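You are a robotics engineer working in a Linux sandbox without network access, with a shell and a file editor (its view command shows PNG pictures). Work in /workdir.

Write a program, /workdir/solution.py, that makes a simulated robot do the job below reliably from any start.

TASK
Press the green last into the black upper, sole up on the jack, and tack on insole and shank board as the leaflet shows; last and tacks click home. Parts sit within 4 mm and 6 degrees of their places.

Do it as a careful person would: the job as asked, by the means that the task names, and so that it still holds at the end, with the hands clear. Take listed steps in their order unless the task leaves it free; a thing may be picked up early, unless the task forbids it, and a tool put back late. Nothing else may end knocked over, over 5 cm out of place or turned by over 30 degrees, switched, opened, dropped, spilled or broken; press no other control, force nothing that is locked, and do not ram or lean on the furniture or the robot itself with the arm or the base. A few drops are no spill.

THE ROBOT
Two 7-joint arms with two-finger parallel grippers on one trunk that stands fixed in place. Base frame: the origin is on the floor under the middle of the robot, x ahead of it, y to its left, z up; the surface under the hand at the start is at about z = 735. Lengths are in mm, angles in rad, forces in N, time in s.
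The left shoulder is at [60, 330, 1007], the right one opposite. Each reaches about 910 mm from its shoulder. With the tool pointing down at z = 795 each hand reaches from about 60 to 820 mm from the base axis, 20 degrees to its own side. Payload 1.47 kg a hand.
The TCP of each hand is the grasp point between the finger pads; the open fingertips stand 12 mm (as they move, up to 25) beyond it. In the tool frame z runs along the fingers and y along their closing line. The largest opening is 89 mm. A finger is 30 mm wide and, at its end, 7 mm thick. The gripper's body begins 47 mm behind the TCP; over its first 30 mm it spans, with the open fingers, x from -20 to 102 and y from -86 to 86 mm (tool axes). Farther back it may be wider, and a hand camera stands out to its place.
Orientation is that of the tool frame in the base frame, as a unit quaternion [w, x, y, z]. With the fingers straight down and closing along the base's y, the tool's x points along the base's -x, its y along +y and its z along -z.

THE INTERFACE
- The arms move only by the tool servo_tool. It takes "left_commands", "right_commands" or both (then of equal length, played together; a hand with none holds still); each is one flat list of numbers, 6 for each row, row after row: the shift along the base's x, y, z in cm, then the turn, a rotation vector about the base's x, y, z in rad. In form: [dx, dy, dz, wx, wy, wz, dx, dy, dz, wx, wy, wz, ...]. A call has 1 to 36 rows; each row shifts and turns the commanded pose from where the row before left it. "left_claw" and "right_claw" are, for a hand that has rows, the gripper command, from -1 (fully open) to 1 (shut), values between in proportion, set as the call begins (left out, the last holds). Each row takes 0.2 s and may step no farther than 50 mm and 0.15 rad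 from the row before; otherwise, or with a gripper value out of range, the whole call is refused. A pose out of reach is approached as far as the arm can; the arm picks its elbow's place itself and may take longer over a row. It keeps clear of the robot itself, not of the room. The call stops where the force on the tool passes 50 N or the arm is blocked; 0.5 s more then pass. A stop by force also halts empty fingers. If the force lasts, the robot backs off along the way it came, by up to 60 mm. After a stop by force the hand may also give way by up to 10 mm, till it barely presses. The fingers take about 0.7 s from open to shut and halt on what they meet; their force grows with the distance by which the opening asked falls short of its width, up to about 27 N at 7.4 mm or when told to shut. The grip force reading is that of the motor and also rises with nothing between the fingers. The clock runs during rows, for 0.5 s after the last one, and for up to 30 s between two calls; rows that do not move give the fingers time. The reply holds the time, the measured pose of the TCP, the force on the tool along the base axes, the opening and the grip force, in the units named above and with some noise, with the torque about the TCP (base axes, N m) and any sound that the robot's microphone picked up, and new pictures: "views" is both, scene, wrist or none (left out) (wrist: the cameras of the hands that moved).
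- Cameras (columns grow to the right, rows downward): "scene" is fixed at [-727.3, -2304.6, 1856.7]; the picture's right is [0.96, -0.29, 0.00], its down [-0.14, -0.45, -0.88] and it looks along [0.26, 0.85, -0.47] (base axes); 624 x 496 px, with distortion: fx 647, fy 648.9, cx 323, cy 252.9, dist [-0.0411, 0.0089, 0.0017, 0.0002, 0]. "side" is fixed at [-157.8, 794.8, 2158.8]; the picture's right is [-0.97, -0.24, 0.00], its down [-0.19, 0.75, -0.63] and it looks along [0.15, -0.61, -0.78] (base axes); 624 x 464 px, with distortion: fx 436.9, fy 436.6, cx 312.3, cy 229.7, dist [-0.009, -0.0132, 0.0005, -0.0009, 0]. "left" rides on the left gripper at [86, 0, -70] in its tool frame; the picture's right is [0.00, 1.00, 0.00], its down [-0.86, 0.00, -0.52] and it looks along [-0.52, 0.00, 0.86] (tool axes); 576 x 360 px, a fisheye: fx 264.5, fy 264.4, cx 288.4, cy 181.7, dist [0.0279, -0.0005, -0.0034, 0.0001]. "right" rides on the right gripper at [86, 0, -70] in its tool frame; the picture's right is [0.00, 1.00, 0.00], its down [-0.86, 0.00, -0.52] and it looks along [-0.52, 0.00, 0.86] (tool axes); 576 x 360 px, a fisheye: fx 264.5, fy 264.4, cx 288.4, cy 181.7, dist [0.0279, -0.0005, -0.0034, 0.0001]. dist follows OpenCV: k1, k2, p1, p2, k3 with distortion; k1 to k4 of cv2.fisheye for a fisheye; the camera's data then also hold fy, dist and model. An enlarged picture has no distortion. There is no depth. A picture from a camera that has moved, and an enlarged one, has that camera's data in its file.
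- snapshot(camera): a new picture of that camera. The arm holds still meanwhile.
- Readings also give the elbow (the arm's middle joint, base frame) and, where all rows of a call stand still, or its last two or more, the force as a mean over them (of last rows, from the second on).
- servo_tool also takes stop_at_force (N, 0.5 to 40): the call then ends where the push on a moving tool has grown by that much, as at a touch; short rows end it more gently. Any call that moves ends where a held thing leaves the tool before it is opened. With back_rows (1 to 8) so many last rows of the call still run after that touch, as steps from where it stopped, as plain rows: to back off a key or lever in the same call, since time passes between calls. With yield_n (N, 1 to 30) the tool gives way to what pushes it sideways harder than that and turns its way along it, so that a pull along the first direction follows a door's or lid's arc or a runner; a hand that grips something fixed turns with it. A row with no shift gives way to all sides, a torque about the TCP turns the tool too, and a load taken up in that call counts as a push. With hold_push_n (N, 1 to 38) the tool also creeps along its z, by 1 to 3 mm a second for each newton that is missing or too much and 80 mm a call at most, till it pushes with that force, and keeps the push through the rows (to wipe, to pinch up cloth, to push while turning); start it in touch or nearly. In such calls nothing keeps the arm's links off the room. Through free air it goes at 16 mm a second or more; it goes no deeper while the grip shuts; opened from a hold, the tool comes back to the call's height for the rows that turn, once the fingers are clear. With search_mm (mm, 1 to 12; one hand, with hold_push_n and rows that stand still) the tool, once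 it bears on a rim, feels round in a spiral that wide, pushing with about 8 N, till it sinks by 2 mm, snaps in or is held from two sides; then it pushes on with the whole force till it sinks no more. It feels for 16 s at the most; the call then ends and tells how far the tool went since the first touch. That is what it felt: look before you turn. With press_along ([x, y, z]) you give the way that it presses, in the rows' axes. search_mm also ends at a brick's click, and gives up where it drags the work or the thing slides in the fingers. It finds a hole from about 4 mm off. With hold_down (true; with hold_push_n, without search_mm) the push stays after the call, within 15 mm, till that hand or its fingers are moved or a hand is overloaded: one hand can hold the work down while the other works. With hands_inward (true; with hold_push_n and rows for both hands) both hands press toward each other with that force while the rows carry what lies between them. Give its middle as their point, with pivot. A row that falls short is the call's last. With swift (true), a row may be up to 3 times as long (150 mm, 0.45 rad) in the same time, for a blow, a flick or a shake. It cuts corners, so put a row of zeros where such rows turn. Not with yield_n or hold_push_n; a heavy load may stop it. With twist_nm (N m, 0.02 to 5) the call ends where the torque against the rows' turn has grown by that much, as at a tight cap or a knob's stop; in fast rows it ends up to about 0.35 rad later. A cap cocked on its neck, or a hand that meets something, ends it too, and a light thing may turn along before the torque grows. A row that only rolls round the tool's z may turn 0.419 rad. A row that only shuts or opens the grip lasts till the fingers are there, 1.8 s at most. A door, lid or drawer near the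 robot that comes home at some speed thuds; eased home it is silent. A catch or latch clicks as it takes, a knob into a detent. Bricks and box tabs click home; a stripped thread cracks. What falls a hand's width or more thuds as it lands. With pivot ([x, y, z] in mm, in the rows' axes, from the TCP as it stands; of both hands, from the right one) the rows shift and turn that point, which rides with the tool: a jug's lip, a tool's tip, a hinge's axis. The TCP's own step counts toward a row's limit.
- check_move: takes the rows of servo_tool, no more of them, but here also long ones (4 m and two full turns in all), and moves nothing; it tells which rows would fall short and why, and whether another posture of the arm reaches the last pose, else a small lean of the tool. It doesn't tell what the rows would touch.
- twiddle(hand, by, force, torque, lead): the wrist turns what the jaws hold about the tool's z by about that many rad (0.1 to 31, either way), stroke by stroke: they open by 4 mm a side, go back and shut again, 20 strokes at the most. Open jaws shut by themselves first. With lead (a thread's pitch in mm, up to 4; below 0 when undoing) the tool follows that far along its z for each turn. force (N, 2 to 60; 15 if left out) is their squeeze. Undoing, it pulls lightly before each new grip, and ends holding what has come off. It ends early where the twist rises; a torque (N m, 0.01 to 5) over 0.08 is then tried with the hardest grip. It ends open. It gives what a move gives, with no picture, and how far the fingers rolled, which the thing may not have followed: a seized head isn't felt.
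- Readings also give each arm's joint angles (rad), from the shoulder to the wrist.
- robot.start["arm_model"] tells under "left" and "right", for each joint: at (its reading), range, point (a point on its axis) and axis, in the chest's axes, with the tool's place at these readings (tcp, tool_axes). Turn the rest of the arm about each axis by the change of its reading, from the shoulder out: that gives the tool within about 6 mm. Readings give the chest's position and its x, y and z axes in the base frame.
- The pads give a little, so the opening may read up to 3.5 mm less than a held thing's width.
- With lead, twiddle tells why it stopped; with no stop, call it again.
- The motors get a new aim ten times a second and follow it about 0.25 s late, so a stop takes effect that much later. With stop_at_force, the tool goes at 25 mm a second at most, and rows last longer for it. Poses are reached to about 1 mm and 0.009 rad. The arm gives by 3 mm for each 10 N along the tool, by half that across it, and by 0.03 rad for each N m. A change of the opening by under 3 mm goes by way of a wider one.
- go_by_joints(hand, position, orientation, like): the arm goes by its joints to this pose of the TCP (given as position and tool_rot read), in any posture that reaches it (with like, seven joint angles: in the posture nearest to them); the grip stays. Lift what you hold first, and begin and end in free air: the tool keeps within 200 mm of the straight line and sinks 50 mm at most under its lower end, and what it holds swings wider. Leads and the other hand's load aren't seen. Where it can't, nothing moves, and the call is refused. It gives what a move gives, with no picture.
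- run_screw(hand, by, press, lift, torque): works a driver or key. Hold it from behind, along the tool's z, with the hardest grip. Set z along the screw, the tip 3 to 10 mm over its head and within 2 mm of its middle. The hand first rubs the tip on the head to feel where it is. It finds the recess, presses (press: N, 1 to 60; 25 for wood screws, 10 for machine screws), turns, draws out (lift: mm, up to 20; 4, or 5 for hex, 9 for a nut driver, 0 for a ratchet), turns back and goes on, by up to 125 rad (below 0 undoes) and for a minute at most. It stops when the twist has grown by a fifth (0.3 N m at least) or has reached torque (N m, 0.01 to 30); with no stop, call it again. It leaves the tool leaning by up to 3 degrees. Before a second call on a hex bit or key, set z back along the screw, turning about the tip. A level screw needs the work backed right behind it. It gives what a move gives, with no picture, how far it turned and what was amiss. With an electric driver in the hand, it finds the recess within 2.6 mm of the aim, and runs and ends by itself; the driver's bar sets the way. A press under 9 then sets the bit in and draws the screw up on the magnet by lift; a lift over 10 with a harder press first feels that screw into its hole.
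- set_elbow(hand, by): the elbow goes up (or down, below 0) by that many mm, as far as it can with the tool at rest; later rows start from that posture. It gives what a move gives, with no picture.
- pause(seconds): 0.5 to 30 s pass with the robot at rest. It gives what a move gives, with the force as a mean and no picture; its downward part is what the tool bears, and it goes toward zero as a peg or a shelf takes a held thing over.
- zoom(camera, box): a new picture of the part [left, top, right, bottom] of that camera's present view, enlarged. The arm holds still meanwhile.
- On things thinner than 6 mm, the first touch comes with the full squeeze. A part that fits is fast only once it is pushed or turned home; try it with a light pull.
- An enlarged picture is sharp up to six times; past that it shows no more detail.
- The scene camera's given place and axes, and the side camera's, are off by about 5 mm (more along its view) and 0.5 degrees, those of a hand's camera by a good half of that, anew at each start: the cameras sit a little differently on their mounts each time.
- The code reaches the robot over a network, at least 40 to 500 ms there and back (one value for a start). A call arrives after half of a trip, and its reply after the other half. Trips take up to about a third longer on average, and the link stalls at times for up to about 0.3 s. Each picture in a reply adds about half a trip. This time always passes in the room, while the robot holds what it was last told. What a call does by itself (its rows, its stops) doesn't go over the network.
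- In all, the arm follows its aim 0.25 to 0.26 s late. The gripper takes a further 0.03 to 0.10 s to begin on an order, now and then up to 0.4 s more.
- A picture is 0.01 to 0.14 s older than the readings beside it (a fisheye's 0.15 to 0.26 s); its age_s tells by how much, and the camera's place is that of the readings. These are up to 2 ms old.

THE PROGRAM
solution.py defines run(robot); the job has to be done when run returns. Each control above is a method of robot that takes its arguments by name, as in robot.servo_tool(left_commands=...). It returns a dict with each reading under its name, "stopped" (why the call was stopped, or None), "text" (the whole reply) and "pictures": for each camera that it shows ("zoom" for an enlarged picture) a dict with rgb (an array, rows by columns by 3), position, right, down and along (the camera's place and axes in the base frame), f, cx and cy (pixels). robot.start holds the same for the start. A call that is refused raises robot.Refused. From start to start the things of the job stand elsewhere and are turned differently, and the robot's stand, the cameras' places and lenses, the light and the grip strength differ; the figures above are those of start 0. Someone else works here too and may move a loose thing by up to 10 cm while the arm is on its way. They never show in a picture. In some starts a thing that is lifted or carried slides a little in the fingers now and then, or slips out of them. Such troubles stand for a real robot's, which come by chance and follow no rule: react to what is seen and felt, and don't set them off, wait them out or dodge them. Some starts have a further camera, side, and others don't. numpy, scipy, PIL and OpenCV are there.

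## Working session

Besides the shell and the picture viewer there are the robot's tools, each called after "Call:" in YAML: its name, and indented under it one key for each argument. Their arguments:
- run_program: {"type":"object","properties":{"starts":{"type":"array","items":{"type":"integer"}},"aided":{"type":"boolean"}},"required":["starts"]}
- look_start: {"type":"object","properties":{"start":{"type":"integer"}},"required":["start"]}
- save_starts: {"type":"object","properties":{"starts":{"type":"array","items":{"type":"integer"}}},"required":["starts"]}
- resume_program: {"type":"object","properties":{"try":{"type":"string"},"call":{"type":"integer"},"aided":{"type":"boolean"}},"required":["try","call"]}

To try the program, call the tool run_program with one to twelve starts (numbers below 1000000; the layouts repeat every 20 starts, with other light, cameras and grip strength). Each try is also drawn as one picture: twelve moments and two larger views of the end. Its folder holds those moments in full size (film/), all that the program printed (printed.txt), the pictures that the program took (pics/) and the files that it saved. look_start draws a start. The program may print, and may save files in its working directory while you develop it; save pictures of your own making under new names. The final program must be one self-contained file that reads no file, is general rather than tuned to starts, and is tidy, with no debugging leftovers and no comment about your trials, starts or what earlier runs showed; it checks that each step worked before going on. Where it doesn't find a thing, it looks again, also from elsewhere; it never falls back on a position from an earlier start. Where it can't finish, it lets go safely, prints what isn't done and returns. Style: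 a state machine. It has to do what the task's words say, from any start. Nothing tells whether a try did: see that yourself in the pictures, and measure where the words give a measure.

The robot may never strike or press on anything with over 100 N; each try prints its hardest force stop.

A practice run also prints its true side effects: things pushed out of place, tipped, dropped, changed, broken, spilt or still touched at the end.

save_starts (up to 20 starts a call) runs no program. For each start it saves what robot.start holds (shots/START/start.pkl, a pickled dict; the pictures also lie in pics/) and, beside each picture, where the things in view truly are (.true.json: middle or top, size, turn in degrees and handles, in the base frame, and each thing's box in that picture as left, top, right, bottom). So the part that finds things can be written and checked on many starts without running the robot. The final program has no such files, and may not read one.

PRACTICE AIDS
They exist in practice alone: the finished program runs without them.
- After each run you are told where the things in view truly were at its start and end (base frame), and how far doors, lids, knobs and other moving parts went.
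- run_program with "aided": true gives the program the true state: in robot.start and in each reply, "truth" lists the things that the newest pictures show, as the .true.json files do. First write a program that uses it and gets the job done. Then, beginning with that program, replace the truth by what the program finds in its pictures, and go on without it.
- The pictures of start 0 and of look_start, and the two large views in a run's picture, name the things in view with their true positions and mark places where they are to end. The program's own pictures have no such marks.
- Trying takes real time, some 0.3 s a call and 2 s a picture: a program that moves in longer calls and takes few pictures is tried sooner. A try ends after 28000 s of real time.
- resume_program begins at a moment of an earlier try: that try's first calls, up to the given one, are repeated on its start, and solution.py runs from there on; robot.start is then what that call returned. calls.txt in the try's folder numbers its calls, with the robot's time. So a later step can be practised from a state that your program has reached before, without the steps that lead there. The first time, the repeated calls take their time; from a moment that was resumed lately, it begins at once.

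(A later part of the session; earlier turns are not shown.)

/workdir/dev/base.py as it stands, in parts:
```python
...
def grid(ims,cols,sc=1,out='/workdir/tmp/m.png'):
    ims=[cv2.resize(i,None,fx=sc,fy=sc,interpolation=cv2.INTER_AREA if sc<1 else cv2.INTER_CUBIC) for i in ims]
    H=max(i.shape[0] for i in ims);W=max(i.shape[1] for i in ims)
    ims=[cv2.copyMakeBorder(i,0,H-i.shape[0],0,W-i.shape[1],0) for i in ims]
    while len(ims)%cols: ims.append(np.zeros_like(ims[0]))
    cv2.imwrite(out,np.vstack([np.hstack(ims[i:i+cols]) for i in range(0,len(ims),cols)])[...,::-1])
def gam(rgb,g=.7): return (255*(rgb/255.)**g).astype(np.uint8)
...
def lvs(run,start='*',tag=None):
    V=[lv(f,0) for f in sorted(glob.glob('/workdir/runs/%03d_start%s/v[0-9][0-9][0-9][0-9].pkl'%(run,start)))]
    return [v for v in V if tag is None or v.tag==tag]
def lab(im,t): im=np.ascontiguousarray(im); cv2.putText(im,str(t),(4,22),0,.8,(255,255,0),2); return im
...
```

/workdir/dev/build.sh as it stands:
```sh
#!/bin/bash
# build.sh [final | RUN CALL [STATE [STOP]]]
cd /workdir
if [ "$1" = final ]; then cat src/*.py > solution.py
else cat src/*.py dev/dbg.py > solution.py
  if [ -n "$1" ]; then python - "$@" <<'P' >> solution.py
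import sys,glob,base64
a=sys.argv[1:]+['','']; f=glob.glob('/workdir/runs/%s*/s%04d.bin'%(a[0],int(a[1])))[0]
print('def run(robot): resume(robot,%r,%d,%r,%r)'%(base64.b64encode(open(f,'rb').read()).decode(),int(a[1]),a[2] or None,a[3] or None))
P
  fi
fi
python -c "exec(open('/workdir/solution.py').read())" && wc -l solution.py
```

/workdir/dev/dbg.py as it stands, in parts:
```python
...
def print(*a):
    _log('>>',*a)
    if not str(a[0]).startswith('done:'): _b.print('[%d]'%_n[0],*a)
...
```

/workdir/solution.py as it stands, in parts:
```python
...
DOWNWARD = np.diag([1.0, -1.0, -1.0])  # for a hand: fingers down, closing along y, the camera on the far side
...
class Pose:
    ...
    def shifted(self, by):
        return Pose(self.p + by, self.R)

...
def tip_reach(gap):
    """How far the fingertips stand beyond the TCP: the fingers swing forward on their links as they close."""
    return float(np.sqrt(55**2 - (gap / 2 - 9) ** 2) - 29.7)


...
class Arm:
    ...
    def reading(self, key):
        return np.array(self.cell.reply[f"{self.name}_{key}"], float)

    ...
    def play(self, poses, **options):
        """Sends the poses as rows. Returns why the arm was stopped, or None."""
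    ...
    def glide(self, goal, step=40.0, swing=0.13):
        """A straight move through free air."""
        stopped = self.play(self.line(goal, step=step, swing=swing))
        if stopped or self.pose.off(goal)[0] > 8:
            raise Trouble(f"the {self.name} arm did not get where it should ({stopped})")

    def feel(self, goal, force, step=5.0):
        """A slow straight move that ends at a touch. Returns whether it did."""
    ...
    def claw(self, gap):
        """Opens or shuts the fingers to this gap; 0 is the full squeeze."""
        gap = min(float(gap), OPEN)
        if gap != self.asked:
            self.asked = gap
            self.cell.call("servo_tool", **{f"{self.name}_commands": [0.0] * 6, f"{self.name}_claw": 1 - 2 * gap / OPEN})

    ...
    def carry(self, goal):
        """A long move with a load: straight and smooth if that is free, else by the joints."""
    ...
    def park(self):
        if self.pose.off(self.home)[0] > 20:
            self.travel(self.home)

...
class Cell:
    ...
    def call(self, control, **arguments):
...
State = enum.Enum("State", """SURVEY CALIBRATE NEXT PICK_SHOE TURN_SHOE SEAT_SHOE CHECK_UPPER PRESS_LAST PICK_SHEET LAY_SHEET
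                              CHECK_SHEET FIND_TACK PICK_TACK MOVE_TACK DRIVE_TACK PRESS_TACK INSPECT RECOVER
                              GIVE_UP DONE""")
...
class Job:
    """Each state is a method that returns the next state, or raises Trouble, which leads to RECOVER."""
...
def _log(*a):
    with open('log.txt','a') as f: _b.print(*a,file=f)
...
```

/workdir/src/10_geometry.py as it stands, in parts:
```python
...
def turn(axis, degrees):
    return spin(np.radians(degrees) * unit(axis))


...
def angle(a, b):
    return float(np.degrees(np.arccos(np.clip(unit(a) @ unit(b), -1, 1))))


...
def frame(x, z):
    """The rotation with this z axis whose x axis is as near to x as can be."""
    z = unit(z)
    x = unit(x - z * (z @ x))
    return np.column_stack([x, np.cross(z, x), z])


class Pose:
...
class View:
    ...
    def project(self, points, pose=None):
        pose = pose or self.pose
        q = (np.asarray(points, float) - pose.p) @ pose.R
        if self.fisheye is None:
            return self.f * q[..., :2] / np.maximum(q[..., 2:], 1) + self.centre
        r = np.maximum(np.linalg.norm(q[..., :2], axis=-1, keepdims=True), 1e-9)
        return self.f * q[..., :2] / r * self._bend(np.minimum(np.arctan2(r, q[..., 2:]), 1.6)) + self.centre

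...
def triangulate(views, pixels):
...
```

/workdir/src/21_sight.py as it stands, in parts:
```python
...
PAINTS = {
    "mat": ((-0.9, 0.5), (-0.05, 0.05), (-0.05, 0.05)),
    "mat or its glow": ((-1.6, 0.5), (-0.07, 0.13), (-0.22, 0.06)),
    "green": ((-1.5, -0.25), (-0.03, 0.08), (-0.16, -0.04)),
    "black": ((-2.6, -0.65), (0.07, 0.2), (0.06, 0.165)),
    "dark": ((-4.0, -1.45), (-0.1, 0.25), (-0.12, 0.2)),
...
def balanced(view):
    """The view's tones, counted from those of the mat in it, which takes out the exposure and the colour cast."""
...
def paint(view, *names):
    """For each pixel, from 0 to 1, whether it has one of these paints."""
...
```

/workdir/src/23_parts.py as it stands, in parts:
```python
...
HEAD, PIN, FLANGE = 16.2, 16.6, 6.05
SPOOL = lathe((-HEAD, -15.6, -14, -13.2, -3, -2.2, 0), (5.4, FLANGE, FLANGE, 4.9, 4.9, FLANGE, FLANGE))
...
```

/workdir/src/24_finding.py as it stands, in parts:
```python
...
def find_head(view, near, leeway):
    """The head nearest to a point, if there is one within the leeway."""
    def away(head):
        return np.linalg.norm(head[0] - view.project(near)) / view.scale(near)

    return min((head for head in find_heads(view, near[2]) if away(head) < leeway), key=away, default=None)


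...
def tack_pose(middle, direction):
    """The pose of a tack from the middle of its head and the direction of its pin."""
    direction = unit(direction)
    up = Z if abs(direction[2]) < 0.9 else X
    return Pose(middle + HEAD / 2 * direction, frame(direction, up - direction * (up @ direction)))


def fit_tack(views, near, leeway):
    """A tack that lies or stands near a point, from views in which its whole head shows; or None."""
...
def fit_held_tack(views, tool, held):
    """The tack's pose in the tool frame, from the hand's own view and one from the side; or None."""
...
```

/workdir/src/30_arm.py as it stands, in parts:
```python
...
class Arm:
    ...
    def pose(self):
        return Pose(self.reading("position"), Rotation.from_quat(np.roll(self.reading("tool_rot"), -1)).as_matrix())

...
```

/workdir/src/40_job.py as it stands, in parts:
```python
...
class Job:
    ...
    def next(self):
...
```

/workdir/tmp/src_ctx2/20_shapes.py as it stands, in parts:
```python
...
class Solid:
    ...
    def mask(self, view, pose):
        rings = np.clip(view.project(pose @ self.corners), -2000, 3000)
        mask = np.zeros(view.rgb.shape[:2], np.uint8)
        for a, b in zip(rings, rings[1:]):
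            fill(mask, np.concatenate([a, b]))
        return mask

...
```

View /workdir/tmp/m.png

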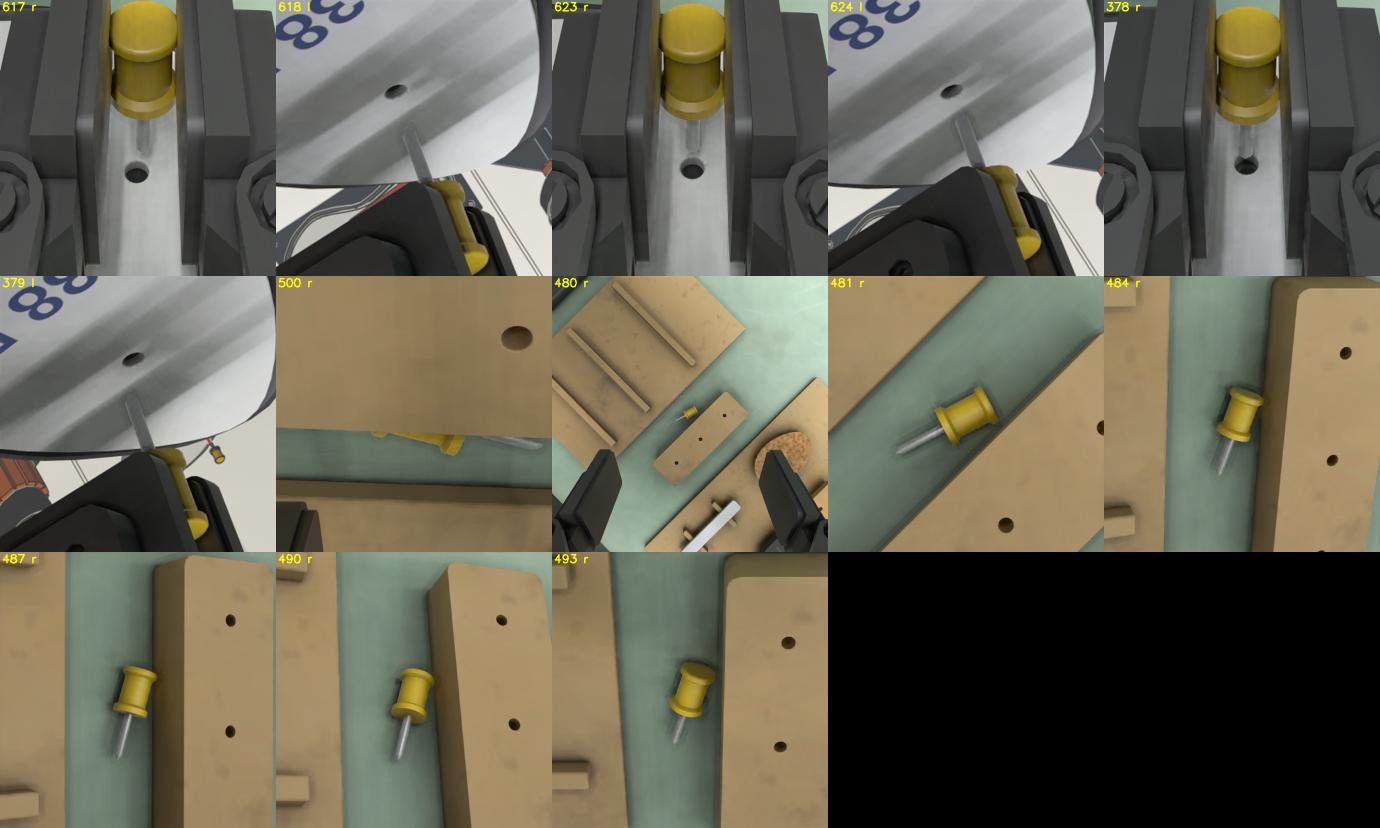

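```bash
cd /workdir; cat > tmp/a.py <<'E'
exec(open('/workdir/dev/base.py').read())
V={v.n:v for v in lvs(25,1,'FIND_TACK')}
ims=[]
for n in (481,484,487,490,493):
    v=V[n]; im=gam(v.rgb).copy(); y=paint(v,'yellow'); im[y>.5]=[255,0,255]; ims.append(lab(im,n))
    T=balanced(v); px=v.project([544.1,-219.8,742.2]).astype(int); print(n,'head',T[px[1],px[0]],'wood',T[60,520],T[300,560],T[300,380])
for n in (484,487,490,493):
    views=[V[481],V[n]]; near=np.array([544,-219.8,745.])
    heads=[find_head(v,near,22) for v in views]; middle=triangulate(views,[p for p,_ in heads])
    def overlap(tack): return [round((a & b).sum() / (a | b).sum(),2) for a, b in [(SPOOL.mask(view, tack) > 0, mask) for view, (_, mask) in zip(views, heads)]]
    print(n,middle,overlap(tack_pose(middle,turn(Z,163)@X)),overlap(tack_pose(middle,-Z)),fit_tack(views,near,22))
grid(ims,5,.45)
E
python tmp/a.py
```

```text
481 head [ 0.22  0.32 -0.66] wood [ 0.05 -0.01  0.  ] [ 0.13  0.34 -0.22] [-0.71  0.31 -0.27]
484 head [ 0.16  0.34 -1.21] wood [ 0.13  0.34 -0.21] [ 0.12  0.34 -0.23] [ 0.    0.35 -0.21]
487 head [ 0.21  0.32 -0.86] wood [ 0.05  0.34 -0.23] [ 0.06  0.34 -0.24] [-0.71  0.39 -0.43]
490 head [ 0.2   0.33 -1.  ] wood [ 0.03  0.33 -0.23] [ 0.04  0.34 -0.23] [-0.64  0.39 -0.43]
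493 head [ 0.23  0.35 -1.18] wood [ 0.1   0.34 -0.21] [ 0.14  0.34 -0.23] [ 0.11  0.35 -0.23]
484 [ 544.16 -219.74  743.92] [np.float64(0.94), np.float64(0.75)] [np.float64(0.59), np.float64(0.53)] None
487 [ 544.27 -219.7   746.08] [np.float64(0.92), np.float64(0.7)] [np.float64(0.59), np.float64(0.67)] None
490 [ 543.83 -219.97  743.86] [np.float64(0.9), np.float64(0.77)] [np.float64(0.59), np.float64(0.73)] None
493 [ 544.1  -219.77  742.53] [np.float64(0.95), np.float64(0.96)] [np.float64(0.59), np.float64(0.75)] <__main__.Pose object at 0x7f6e6d124650>
```

View /workdir/tmp/m.png

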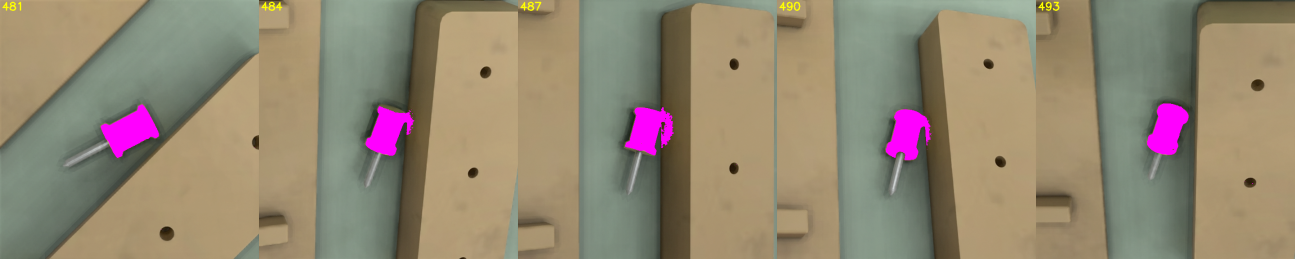

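```bash
cd /workdir; cat > tmp/a.py <<'E'
exec(open('/workdir/dev/base.py').read())
import re
PA=dict(PAINTS)
PAINTS['deep']=((-1.6,.7),(.1,.46),(-2.2,-.8)); PAINTS['shiny']=((-.15,.9),(.1,.46),(-2.2,-.5))
p0=paint
res=[]
for r in (23,25):
  for d in sorted(glob.glob('/workdir/runs/%03d_start*'%r)):
    s=int(d.split('start')[1]); V=lvs(r,s,'FIND_TACK'); L=open(d+'/log.txt').read()
    ms=list(re.finditer(r'\[(\d+)\] fit_tack (None|head \[(.*?)\] az (\S+) el (\S+))',L)); 
    for i,m in enumerate(ms):
        good=next((k for k in ms[i:] if k.group(3)),None)
        if good is None: continue
        mid=np.array(good.group(3).split(),float); az,el=float(good.group(4)),float(good.group(5))
        side=[v for v in V if v.n==int(m.group(1))][0]; ab=[v for v in V if v.n<side.n and angle(v.pose.p-mid,Z)<10][-1]
        T=tack_pose(mid,turn(Z,az)@turn(Y,-el)@X); row=[]
        for names in (('yellow',),('deep','shiny')):
            paint=lambda v,*n: p0(v,*(names if n==('yellow',) else n))
            hs=[find_head(v,mid,10) for v in (ab,side)]
            row+=[0 if h is None else ((SPOOL.mask(v,T)>0)&h[1]).sum()/((SPOOL.mask(v,T)>0)|h[1]).sum() for v,h in zip((ab,side),hs)]
        res.append(row); 
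        if min(row)<.88: print(r,s,side.n,np.array(row))
print(np.mean(res,0),len(res))
E
python tmp/a.py; cat > tmp/b.py <<'E'
exec(open('/workdir/dev/base.py').read())
import re
f0=find_pin; rec=[]
def find_pin(*a): r=f0(*a); rec.append(r[0]); return r
for r in (25,):
  for d in sorted(glob.glob('/workdir/runs/%03d_start*'%r)):
    s=int(d.split('start')[1]); V=lvs(r,s,'DRIVE_TACK')
    for a,b in zip(V[::2],V[1::2]):
        tool=Pose(*a.tools[a.arm][:2]); held=Pose([-17.7,0,18.5],frame(-X,Z)); rec.clear()
        h=fit_held_tack([a,b],tool,held); print(s,b.n,np.array(rec),None if h is None else h@(PIN*X))
E
python tmp/b.py
```

```text
23 2 281 [0.94 0.93 0.91 0.85]
23 2 324 [0.94 0.91 0.91 0.78]
23 2 646 [0.94 0.93 0.92 0.87]
23 5 77 [0.85 0.9  0.82 0.86]
23 5 105 [0.85 0.9  0.82 0.85]
23 5 133 [0.85 0.91 0.82 0.86]
23 5 161 [0.85 0.89 0.82 0.85]
23 5 189 [0.85 0.9  0.81 0.86]
23 5 217 [0.85 0.9  0.82 0.86]
23 5 245 [0.86 0.91 0.83 0.87]
23 5 273 [0.86 0.91 0.82 0.86]
23 5 301 [0.86 0.9  0.82 0.86]
23 5 329 [0.86 0.9  0.83 0.86]
23 5 357 [0.85 0.91 0.82 0.86]
23 9 419 [0.94 0.87 0.91 0.82]
23 9 447 [0.94 0.89 0.91 0.83]
23 9 475 [0.94 0.88 0.9  0.82]
23 9 503 [0.94 0.88 0.9  0.81]
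23 9 531 [0.94 0.88 0.91 0.82]
23 9 559 [0.93 0.89 0.9  0.81]
23 9 587 [0.94 0.9  0.91 0.82]
23 9 615 [0.94 0.89 0.91 0.81]
23 9 643 [0.94 0.88 0.91 0.82]
23 9 671 [0.94 0.89 0.91 0.83]
23 9 699 [0.94 0.88 0.91 0.83]
25 1 371 [0.95 0.91 0.91 0.8 ]
25 1 412 [0.94 0.7  0.91 0.75]
25 1 415 [0.94 0.6  0.91 0.73]
25 1 418 [0.94 0.71 0.91 0.73]
25 1 421 [0.94 0.93 0.91 0.86]
25 1 445 [0.94 0.89 0.91 0.78]
25 1 484 [0.95 0.79 0.91 0.84]
25 1 487 [0.95 0.7  0.91 0.84]
25 1 490 [0.95 0.81 0.91 0.78]
25 1 531 [0.85 0.8  0.84 0.83]
25 1 558 [0.95 0.9  0.92 0.77]
25 10 77 [0.93 0.94 0.91 0.83]
25 11 336 [0.92 0.91 0.9  0.85]
25 11 381 [0.93 0.89 0.89 0.83]
25 11 406 [0.95 0.9  0.91 0.79]
25 2 280 [0.94 0.93 0.91 0.85]
25 2 410 [0.95 0.91 0.94 0.87]
25 3 319 [0.93 0.89 0.89 0.81]
25 3 358 [0.95 0.88 0.92 0.86]
25 3 397 [0.95 0.93 0.91 0.83]
25 4 288 [0.92 0.91 0.91 0.87]
25 4 339 [0.94 0.91 0.91 0.78]
25 5 77 [0.85 0.89 0.81 0.85]
25 8 321 [0.93 0.89 0.91 0.86]
[0.93 0.9  0.9  0.86] 86
1 392 [1.49 1.36 1.51 1.36] [-33.22   0.59  19.67]
1 399 [1.42 1.35 1.46 1.33] [-33.22   0.58  19.55]
1 464 [1.37 1.57 1.48 1.58] [-34.24  -0.9   17.45]
1 471 [1.34 1.56 1.45 1.56] [-34.17  -1.27  17.75]
1 618 [0.58 0.99 0.61 1.  ] [-33.76   0.25  19.59]
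1 624 [0.49 0.81 0.58 0.78] [-33.04  -1.85  20.38]
11 355 [1.54 1.36 1.53 1.37] [-34.19  -0.96  17.68]
11 362 [1.49 1.4  1.5  1.43] [-34.08  -1.07  17.75]
11 368 [1.51 1.34 1.49 1.38] [-34.05  -1.56  17.9 ]
11 472 [1.4  1.58 1.45 1.59] [-35.15   0.71  18.96]
11 477 [1.4  1.56 1.46 1.58] [-35.27   0.67  18.53]
2 369 [1.48 1.32 1.5  1.32] [-33.91  -0.55  18.33]
2 375 [1.48 1.34 1.45 1.33] [-33.75  -0.64  18.22]
2 381 [1.47 1.38 1.47 1.34] [-33.68  -0.54  18.13]
3 300 [1.48 1.4  1.47 1.39] [-33.93  -0.29  18.58]
3 306 [1.47 1.39 1.47 1.39] [-33.96  -0.27  18.65]
3 340 [1.5  1.59 1.41 1.59] [-34.13  -0.53  18.96]
3 345 [1.41 1.56 1.42 1.55] [-34.08  -0.44  19.04]
3 379 [0.49 0.97 0.49 0.97] None
3 420 [0.57 1.01 0.56 1.03] [-35.18   2.37  18.91]
3 427 [0.59 1.   0.59 0.99] [-35.31   2.25  19.01]
3 433 [0.58 1.04 0.58 1.02] [-35.48   2.22  19.02]
4 310 [1.5  1.37 1.51 1.38] [-34.59   2.34  18.14]
4 317 [1.48 1.34 1.49 1.33] [-34.58   2.36  18.36]
4 321 [1.49 1.37 1.49 1.35] [-34.63   2.35  18.2 ]
4 360 [1.45 1.35 1.45 1.35] [-34.68   1.42  18.42]
4 367 [1.43 1.34 1.41 1.33] [-34.53   1.22  18.76]
4 373 [1.43 1.32 1.43 1.31] [-34.76   1.3   18.48]
6 333 [1.52 1.4  1.49 1.44] [-33.04  -0.6   20.11]
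6 338 [1.48 1.45 1.48 1.41] [-33.1   -0.11  20.03]
8 342 [1.35 1.43 1.52 1.31] [-32.38   0.74  19.74]
8 348 [1.34 1.41 1.49 1.33] [-32.24   0.76  19.72]
9 313 [1.47 1.34 1.47 1.32] [-33.21   0.06  19.99]
9 319 [1.44 1.31 1.43 1.29] [-33.22   0.68  19.56]
9 325 [1.44 1.34 1.42 1.31] [-33.23   0.65  19.62]
```

```bash
cd /workdir; cat > tmp/a.py <<'E'
exec(open('/workdir/dev/base.py').read())
V=[v for v in lvs(25,2,'FIND_TACK') if v.n>400]+[v for v in lvs(25,11,'FIND_TACK') if 481<v.n<504]
grid([lab(gam(v.rgb,.8),'%d %s'%(v.n,v.arm[0])) for v in V],5,.56)
E
python tmp/a.py
```

```text
(no output)
```

View /workdir/tmp/m.png

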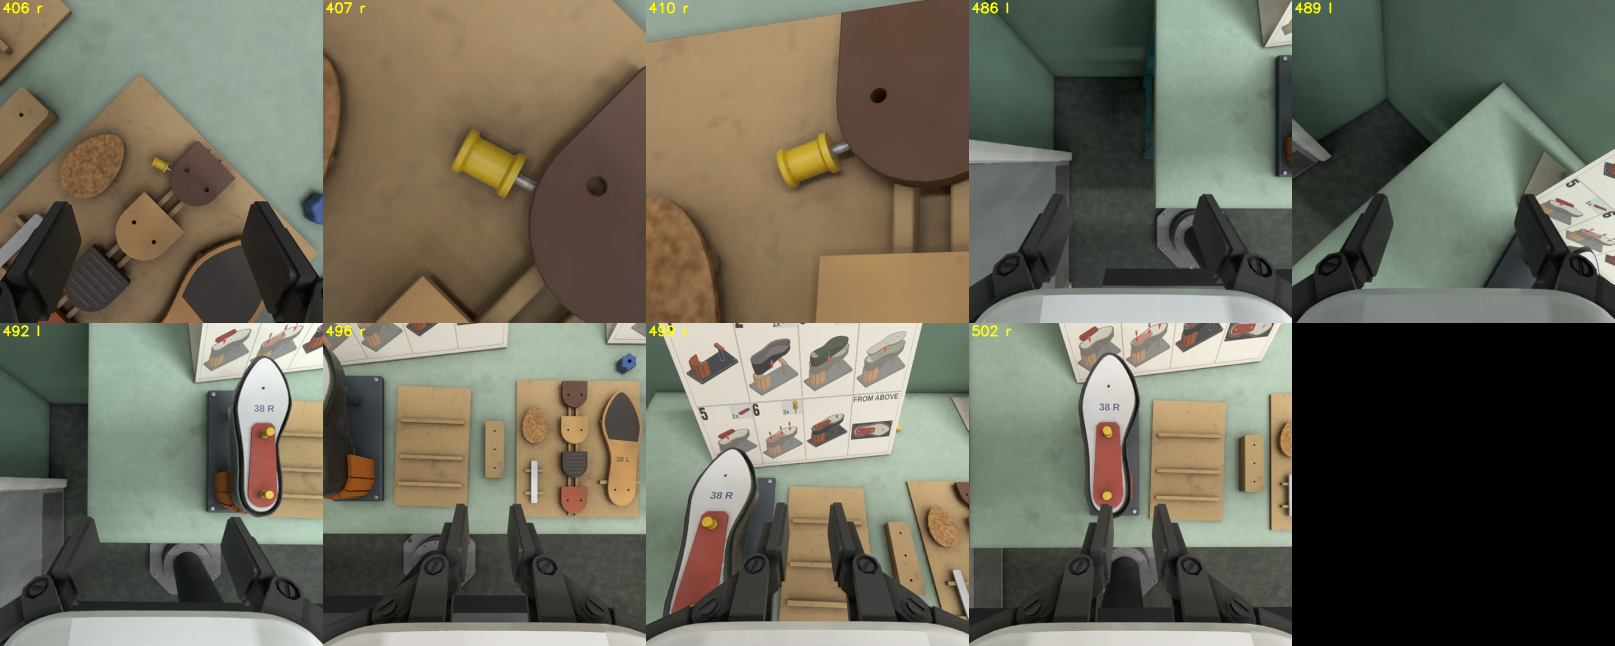

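```bash
cd /workdir; grep -n "DRIVE_TACK\|LAY_SHEET" runs/025_start9/log.txt; grep -c refused runs/025_start9/log.txt; dev/build.sh 025_start9 305 || ls runs/025_start9/s0*; cat >> solution.py <<'E'
_rel=Arm.release
def _st(arm,t):
    arm.cell.call('pause',seconds=0.6); _log('  ##',t,arm.pose.p,arm.reading('wrist_force'),'clicks',arm.cell.clicks)
def _r(arm,gap):
    if _tag[0]=='DRIVE_TACK':
        _st(arm,'home'); z=arm.pose
        for up in (1,2,3,5):
            c=arm.cell.clicks; arm.play([arm.pose.shifted(Z*(1 if up<5 else 2))]); _st(arm,'up %d'%up)
            if arm.cell.clicks<c: break
        for f in (3,8):
            arm.feel(z.shifted(-4*Z),f,step=2); _st(arm,'down %d'%f)
    _rel(arm,gap)
Arm.release=_r
def _exp(self):
    arm=self.right; self.left.park(); arm.claw(0); seat=self.seat
    def poke(name,p,forces,yaw=0):
        tool=seat@Pose(np.array(p)+tip_reach(0)*Z,turn(Z,yaw)@DOWNWARD)
        arm.carry(tool.shifted(40*Z)); arm.glide(tool.shifted(8*Z),step=15)
        for f in forces:
            arm.feel(tool.shifted(-12*Z),f,step=3); _st(arm,'%s %g'%(name,f))
        arm.glide(tool.shifted(45*Z),step=20); _st(arm,'off')
    poke('rim',[-50,-39,-1],(1,3,6))
    poke('tack',[0,0,22],(5,10))
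    poke('toe',[60,0,3],(5,10))
    poke('heel',[-47,0,6],(2,5,10))
    poke('heel hard',[-47,0,6],(20,))
    poke('spindle hard',[-70,0,6],(20,))
    poke('tack hard',[0,0,22],(20,))
    poke('toe hard',[60,0,3],(20,))
    poke('spindle',[-70,0,6],(5,))
    return State.DONE
Job.find_tack=_exp; Job.recover=lambda s:State.DONE
E
```

```text
51:195 t368 LAY_SHEET insole
65:247 t427 LAY_SHEET shank board
79:305 t506 DRIVE_TACK waist tack
0
2010 solution.py
```

```bash
cd /workdir; ls; wc -l src/*; cat dev/build.sh; cat dev/dbg.py
```

```text
bak
dev
pics
runs
shots
solution.py
src
start0
tab.py
tmp
  145 src/10_geometry.py
  156 src/20_shapes.py
  169 src/21_sight.py
   29 src/22_tables.py
   39 src/22b_obstacles.py
   95 src/23_parts.py
  187 src/24_finding.py
   50 src/25_hand.py
  330 src/30_arm.py
   30 src/35_cell.py
   45 src/38_grips.py
  620 src/40_job.py
 1895 total
#!/bin/bash
# build.sh [final | RUN CALL [STATE [STOP]]]
cd /workdir
if [ "$1" = final ]; then cat src/*.py > solution.py
else cat src/*.py dev/dbg.py > solution.py
  if [ -n "$1" ]; then python - "$@" <<'P' >> solution.py
import sys,glob,base64
a=sys.argv[1:]+['','']; f=glob.glob('/workdir/runs/%s*/s%04d.bin'%(a[0],int(a[1])))[0]
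print('def run(robot): resume(robot,%r,%d,%r,%r)'%(base64.b64encode(open(f,'rb').read()).decode(),int(a[1]),a[2] or None,a[3] or None))
P
  fi
fi
python -c "exec(open('/workdir/solution.py').read())" && wc -l solution.py


# ---- development only
import os as _os, pickle as _pk, traceback as _tb, time as _tm
np.set_printoptions(precision=1,suppress=True,linewidth=200)
import builtins as _b
def _log(*a):
    with open('log.txt','a') as f: _b.print(*a,file=f)
def print(*a):
    _log('>>',*a)
    if not str(a[0]).startswith('done:'): _b.print('[%d]'%_n[0],*a)
_n=[0]; _truth={}; _tag=['']; _job=[None]
_call=Cell.call; _wall={}; _t0=_tm.time()
def _logged(self,control,**a):
    _n[0]+=1
    t0=_tm.time(); s0=self.reply['time_s']
    try: r=_call(self,control,**a); _w=_wall.setdefault(control,[0,0,0]); _w[0]+=1; _w[1]+=_tm.time()-t0; _w[2]+=self.reply['time_s']-s0
    except Trouble as e: _n[0]-=1; _log('   [%d]'%_n[0],str(e)[:200],*([np.round(getattr(self,a['hand']).joints,2).tolist(),np.round(a['like'],2).tolist()] if 'like' in a else [])); raise
    if r.get('truth') is not None and r.get('pictures'):
        seen={}
        for t in r['truth']: seen.setdefault(t['name'],[]).append(t)
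        _truth.update(seen)
    snd=[l for l in r['text'].split('\n') if l.startswith('heard')]
    st=r['stopped'] or ''
    if 'as much as was asked' in st: st='touch %s'%[h.pose.p for h in self.arms if h.name+'_commands' in a][0]
    if st or snd: _log('   [%d]'%_n[0],st[:120],*snd)
    return r
Cell.call=_logged
_pic=Arm.picture
def _saved(self,*a,**k):
    v=_pic(self,*a,**k); v.n=_n[0]; v.tag=_tag[0]; v.arm=self.name
    v.tools={h.name:(h.pose.p,h.pose.R,h.gap) for h in(self,self.other)}; v.truth=dict(_truth)
    d=dict(v.__dict__); d['tones']=None; d['given']=(v.given.p,v.given.R); d['pose']=(v.pose.p,v.pose.R); d['rgb']=cv2.imencode('.png',v.rgb)[1]
    _pk.dump(d,open('v%04d.pkl'%_n[0],'wb')); return v
Arm.picture=_saved
def ps(P): return 'None' if P is None else '%s r%s'%(P.p.round(1),np.degrees(rotvec(P.R)).round(1))
def psu(P): return '%s r%s'%(P.p.round(1),np.degrees(rotvec(P.R@DOWNWARD)).round(1))
def tr(*names):
    for n in names:
        for t in _truth.get(n,[]): _log('   truth',n,t['centre'],t['yaw'],t['tilt'])
_NAMES={'upper':'moulded upper','last':'tack-holed last','insole':'punched insole','shank board':'shank board'}
def _spy(name,fmt):
    f=globals()[name]
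    def g(*a,**k):
        r=f(*a,**k); s=fmt(r,*a)
        if s: _log('   [%d] %s'%(_n[0],name),s)
        return r
    globals()[name]=g
_spy('fit_shape',lambda r,s,*a: None if s is SPOOL else '%.2f mid %s %s'%(r[0],r[1]@s.middle,(ps if r[1].R[2,2]>-.5 else psu)(r[1])))
_spy('fit_holes',lambda r,s,*a: 'n%d %s miss %s'%(len(s),ps(r),r and np.abs(hole_misses(s,r)).reshape(-1,2).max(1)))
_spy('fit_mount',lambda r,s,*a: 'n%s %s miss %.2f'%([len(x) for x in s],ps(r[0]),r[1]))
_spy('fit_tack',lambda r,*a: 'None' if r is None else 'head %s az %.0f el %.0f'%(r@SPOOL.middle,heading(r.R[:,0]),np.degrees(np.arcsin(r.R[2,0]))))
_spy('fit_held_tack',lambda r,v,t,*a: 'None' if r is None else 'tip %s in tool %s askew %.1f'%(t@r@(PIN*X),r@(PIN*X),angle(t.R@r.R[:,0],-Z)))
_spy('triangulate',lambda r,*a: str(r) if _tag[0]=='DRIVE_TACK' else None)
_take=Arm.take
def _took(self,*a):
    try: _take(self,*a)
    finally: _log('   [%d] take'%_n[0],self.name,self.pose.p,'gap %.1f asked %.1f'%(self.gap,self.asked))
Arm.take=_took
def _enc(o):
    if isinstance(o,(Pose,Block,Prism,Plan,View)): return ('obj',type(o).__name__,{k:_enc(v) for k,v in o.__dict__.items() if k!='tones'})
    if isinstance(o,(Shoe,Sheet,Tack)): return ('part',o.name)
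    if isinstance(o,Arm): return ('arm',o.name)
    if isinstance(o,Grip): return ('grip',[_enc(x) for x in o])
    if isinstance(o,dict): return ('dict',[(_enc(k),_enc(v)) for k,v in o.items()])
    if isinstance(o,(list,tuple)): return ('list',[_enc(x) for x in o])
    return ('raw',o)
def _dec(e,job):
    if e[0]=='obj':
        C=globals()[e[1]]; o=C.__new__(C); o.__dict__.update({k:_dec(v,job) for k,v in e[2].items()}); o.tones=None; return o
    if e[0]=='part': return [p for p in(STRAYS,UPPER,LAST,INSOLE,SHANK,*TACKS) if p.name==e[1]][0]
    if e[0]=='arm': return getattr(job,e[1])
    if e[0]=='grip': return Grip(*[_dec(x,job) for x in e[1]])
    if e[0]=='dict': return {_dec(k,job):_dec(v,job) for k,v in e[1]}
    if e[0]=='list': return [_dec(x,job) for x in e[1]]
    return e[1]
def _wrap(name):
    f=getattr(Job,name.lower())
    def g(self):
        _tag[0]=name; _job[0]=self
        if name!='NEXT': _log('%d t%.0f %s'%(_n[0],self.cell.reply['time_s'],name),self.part.name if self.part else '')
        if name!='NEXT' and _n[0] and not _os.path.exists('s%04d.bin'%_n[0]):
            st={k:getattr(self,k) for k in('todo','uncalibrated','rounds','heads','seen','jack','seat','tack','clicks')}
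            st['blocks']={k:v for k,v in self.blocks.items() if k not in('jack','plate')}
            st['arms']=[(a.mount,a.grip,a.asked) for a in self.cell.arms]; st['state']=name; st['heard']=self.cell.clicks; st['readings']=[(a.joints,a.pose,a.gap) for a in self.cell.arms]
            st['mat']=None if self.plan is None else np.packbits(self.plan.mat)
            import zlib; open('s%04d.bin'%_n[0],'wb').write(zlib.compress(_pk.dumps(_enc(st))))
        try: return f(self)
        except Trouble: raise
        except Exception: _log(_tb.format_exc()[-900:]); raise
        finally:
            if name.startswith(('CHECK','PRESS_LAST','PICK_S','SEAT','TURN')) and self.part: tr(*[_NAMES[p.name] for p in(UPPER,LAST,INSOLE,SHANK) if p.name==_was[0]])
            _was[0]=self.part.name if self.part else ''
    setattr(Job,name.lower(),g)
_was=['']; PATIENCE=3
for _s in State:
    if _s is not State.DONE: _wrap(_s.name)
def resume(robot,blob,n,state=None,stop=None):
    import zlib,base64
    job=Job(robot); st=_dec(_pk.loads(zlib.decompress(base64.b64decode(blob))),job); _n[0]=n
    for k in('todo','uncalibrated','rounds','heads','seen','jack','seat','tack','clicks'): setattr(job,k,st[k])
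    job.blocks.update(st['blocks']); job.blocks.update(jack_blocks(job.jack)); job.cell.still=False; job.cell.clicks=st.get('heard',0)
    for a,(m,g,k) in zip(job.cell.arms,st['arms']): a.mount,a.grip,a.asked=m,g,k
    P=Plan.__new__(Plan); P.middle=np.array([560,0,BENCH]); P.grain=4.; P.points=level_grid(P.middle,620,4.); P.mat=np.unpackbits(st['mat'])[:311*311].reshape(311,311)>0
    job.plan=P
    if isinstance(job.part,Tack): job.views=[None]
    first_state=getattr(job,(state or st['state']).lower()); job.survey=first_state
    if stop: setattr(job,stop.lower(),lambda:State.DONE)
    job.run()
_run=Job.run
def _timed(self):
    try: _run(self)
    finally: open('timing.txt','w').write('start %s wall %.0f cpu %.0f %s'%(_tm.strftime('%H:%M:%S',_tm.gmtime(_t0)),_tm.time()-_t0,_tm.process_time(),{k:np.round(v).tolist() for k,v in _wall.items()}))
Job.run=_timed
```

Call:
resume_program:
  try: "025_start9"
  call: 305
  aided: true

```text
start 9: the program ran to its end; ended at 654 s after 105 calls; force stops 0; side effects: none; picture: runs/026_start9/film.png
truly, at the start (base frame, mm): moulded upper middle [419.0, 286.0, 773.0], turned 5.0 degrees; punched insole middle [444.0, 27.0, 750.0], turned 1.0 degrees; shank board middle [390.0, -63.0, 750.0], turned 1.0 degrees; tack-holed last middle [439.0, 411.0, 777.0], turned -2.0 degrees; insole tack middle [341.0, -136.0, 741.0], turned 151.0 degrees; insole tack middle [412.0, -158.0, 757.0], turned 86.0 degrees; insole tack middle [612.0, -143.0, 741.0], turned -141.0 degrees; tack block middle [412.0, -158.0, 746.0], turned -94.0 degrees; cork filler middle [485.0, -238.0, 751.0], turned 0.0 degrees; steel shank strip middle [360.0, -238.0, 750.0], turned 0.0 degrees; insole rest middle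 [445.0, -7.0, 742.0], turned -89.0 degrees; tan lift middle [474.0, -325.0, 752.0], turned 0.0 degrees; ribbed heel tip middle [398.0, -325.0, 753.0], turned -90.0 degrees; dark lift middle [552.0, -325.0, 752.0], turned 0.0 degrees; soling parts board middle [435.0, -340.0, 742.0], turned -90.0 degrees; chestnut lift middle [320.0, -325.0, 752.0], turned 0.0 degrees
truly, at the end (base frame, mm): moulded upper middle [460.0, 155.0, 820.0], turned 0.0 degrees; punched insole middle [461.0, 155.0, 861.0], turned 0.0 degrees; shank board middle [411.0, 155.0, 864.0], turned 0.0 degrees; tack-holed last middle [460.0, 155.0, 817.0], turned 0.0 degrees; insole tack middle [341.0, -136.0, 741.0], turned 151.0 degrees; insole tack middle [412.0, -158.0, 757.0], turned 86.0 degrees; insole tack middle [461.0, 155.0, 866.0], turned 180.0 degrees; insole rest middle [445.0, -7.0, 742.0], turned -89.0 degrees; tack block middle [412.0, -158.0, 746.0], turned -94.0 degrees; lasting leaflet middle [764.0, 233.0, 868.0], turned -85.0 degrees; steel shank strip middle [360.0, -238.0, 750.0], turned 0.0 degrees; cork filler middle [485.0, -238.0, 751.0], turned 0.0 degrees
```

```bash
cd /workdir; cat runs/026*/log.txt | cut -c1-260; tail -50 solution.py | cut -c1-200 | grep -v "^def run(robot): resume"
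```

```text
305 t508 DRIVE_TACK waist tack
   [315] fit_held_tack tip [460.8 154.2 873.2] in tool [-33.2   0.9  19.5] askew 0.1
   [315] triangulate [461.9 155.4 865.2]
   [319] fit_held_tack tip [461.8 155.1 871.2] in tool [-33.1   0.7  19.4] askew 0.6
   [319] triangulate [461.9 155.4 865.2]
   [320] touch [460.1 135.8 883.1] heard: snap
  ## home [460.1 135.4 883.2] [0.2 1.1 0.6] clicks 2
  ## up 1 [460.1 135.3 883.3] [-0.6  0.1 -3.2] clicks 2
  ## up 2 [460.5 135.3 884.2] [-0.2 -0.5 -5.9] clicks 2
  ## up 3 [460.5 135.4 884.3] [ 0.   0.6 -5.1] clicks 2
   [328]  heard: pop
  ## up 5 [460.  135.1 886.5] [ 0.7 -0.1  0.2] clicks 1
   [330] touch [460.6 135.2 883.5] heard: snap
  ## down 3 [459.5 135.6 883.4] [ 0.3  0.5 -3.6] clicks 2
  ## down 8 [461.4 136.3 883.5] [-2.3 -1.  -1.4] clicks 2
>> done: waist tack
   [343] touch [412.2 116.4 883. ]
  ## rim 1 [411.2 116.4 883. ] [ 0.4 -0.8  0.1] clicks 2
   [345] touch [411.2 116.6 882.9]
  ## rim 3 [411.2 116.6 882.9] [ 0.8 -0.2  0.6] clicks 2
   [347] touch [411.2 116.5 882.8]
  ## rim 6 [411.2 116.5 882.9] [ 0.6 -0.8  1.1] clicks 2
  ## off [411.6 115.9 928. ] [-0.2  0.3  0.6] clicks 2
   [353] touch [463.4 155.9 906.8]
  ## tack 5 [463.3 155.8 906.8] [-0.6 -0.4  0.5] clicks 2
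   [355] touch [462.4 155.5 906.8]
  ## tack 10 [462.5 155.5 906.8] [-0.2  0.  -0.2] clicks 2
  ## off [461.5 154.5 949.2] [ 0.3 -0.1  0.4] clicks 2
   [361] touch [521.6 154.7 887.2]
  ## toe 5 [521.5 154.8 887.2] [-0.4 -0.7 -0.1] clicks 2
   [363] touch [521.3 155.4 887.1]
  ## toe 10 [521.1 154.9 887. ] [-0.3  0.8  2.3] clicks 2
  ## off [521.4 155.9 931.3] [ 0.  -0.2  0.5] clicks 2
   [369] touch [415.1 153.6 890.1]
  ## heel 2 [415.2 154.9 890.2] [-0.4  0.   0.1] clicks 2
   [371] touch [415.2 154.8 890. ]
  ## heel 5 [415.  153.6 890.2] [0.3 1.  0.9] clicks 2
   [373] touch [415.3 154.  890.3]
  ## heel 10 [415.1 153.1 890.3] [-0.5  0.   0.4] clicks 2
  ## off [413.2 154.7 935.2] [ 0.  -0.3  0.2] clicks 2
  ## heel hard 20 [417.7 156.3 890. ] [ 0.6 -0.2  0.7] clicks 2
  ## off [415.2 155.8 934.5] [0.1 0.4 0.4] clicks 2
  ## spindle hard 20 [390.5 158.7 890.3] [0.5 0.  1.3] clicks 2
  ## off [392.2 154.3 933.9] [ 0.5 -0.2 -0.7] clicks 2
  ## tack hard 20 [462.6 154.1 906.9] [0.5 0.  0.4] clicks 2
  ## off [463.1 156.  950.1] [-0.6  0.1  0.8] clicks 2
  ## toe hard 20 [521.1 157.2 887.1] [ 1.1 -0.1  2.9] clicks 2
  ## off [522.6 156.2 932.1] [-0.1  0.4  0.7] clicks 2
   [407] touch [392.4 154.6 890.2]
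  ## spindle 5 [392.3 154.7 890.2] [0.2 0.1 0.5] clicks 2
  ## off [392.  154.9 934.9] [-0.3 -0.6 -0.5] clicks 2
def resume(robot,blob,n,state=None,stop=None):
    import zlib,base64
    job=Job(robot); st=_dec(_pk.loads(zlib.decompress(base64.b64decode(blob))),job); _n[0]=n
    for k in('todo','uncalibrated','rounds','heads','seen','jack','seat','tack','clicks'): setattr(job,k,st[k])
    job.blocks.update(st['blocks']); job.blocks.update(jack_blocks(job.jack)); job.cell.still=False; job.cell.clicks=st.get('heard',0)
    for a,(m,g,k) in zip(job.cell.arms,st['arms']): a.mount,a.grip,a.asked=m,g,k
    P=Plan.__new__(Plan); P.middle=np.array([560,0,BENCH]); P.grain=4.; P.points=level_grid(P.middle,620,4.); P.mat=np.unpackbits(st['mat'])[:311*311].reshape(311,311)>0
    job.plan=P
    if isinstance(job.part,Tack): job.views=[None]
    first_state=getattr(job,(state or st['state']).lower()); job.survey=first_state
    if stop: setattr(job,stop.lower(),lambda:State.DONE)
    job.run()
_run=Job.run
def _timed(self):
    try: _run(self)
    finally: open('timing.txt','w').write('start %s wall %.0f cpu %.0f %s'%(_tm.strftime('%H:%M:%S',_tm.gmtime(_t0)),_tm.time()-_t0,_tm.process_time(),{k:np.round(v).tolist() for k,v in _wall.items()}
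Job.run=_timed
_rel=Arm.release
def _st(arm,t):
    arm.cell.call('pause',seconds=0.6); _log('  ##',t,arm.pose.p,arm.reading('wrist_force'),'clicks',arm.cell.clicks)
def _r(arm,gap):
    if _tag[0]=='DRIVE_TACK':
        _st(arm,'home'); z=arm.pose
        for up in (1,2,3,5):
            c=arm.cell.clicks; arm.play([arm.pose.shifted(Z*(1 if up<5 else 2))]); _st(arm,'up %d'%up)
            if arm.cell.clicks<c: break
        for f in (3,8):
            arm.feel(z.shifted(-4*Z),f,step=2); _st(arm,'down %d'%f)
    _rel(arm,gap)
Arm.release=_r
def _exp(self):
    arm=self.right; self.left.park(); arm.claw(0); seat=self.seat
    def poke(name,p,forces,yaw=0):
        tool=seat@Pose(np.array(p)+tip_reach(0)*Z,turn(Z,yaw)@DOWNWARD)
        arm.carry(tool.shifted(40*Z)); arm.glide(tool.shifted(8*Z),step=15)
        for f in forces:
            arm.feel(tool.shifted(-12*Z),f,step=3); _st(arm,'%s %g'%(name,f))
        arm.glide(tool.shifted(45*Z),step=20); _st(arm,'off')
    poke('rim',[-50,-39,-1],(1,3,6))
    poke('tack',[0,0,22],(5,10))
    poke('toe',[60,0,3],(5,10))
    poke('heel',[-47,0,6],(2,5,10))
    poke('heel hard',[-47,0,6],(20,))
    poke('spindle hard',[-70,0,6],(20,))
    poke('tack hard',[0,0,22],(20,))
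    poke('toe hard',[60,0,3],(20,))
    poke('spindle',[-70,0,6],(5,))
    return State.DONE
Job.find_tack=_exp; Job.recover=lambda s:State.DONE
```

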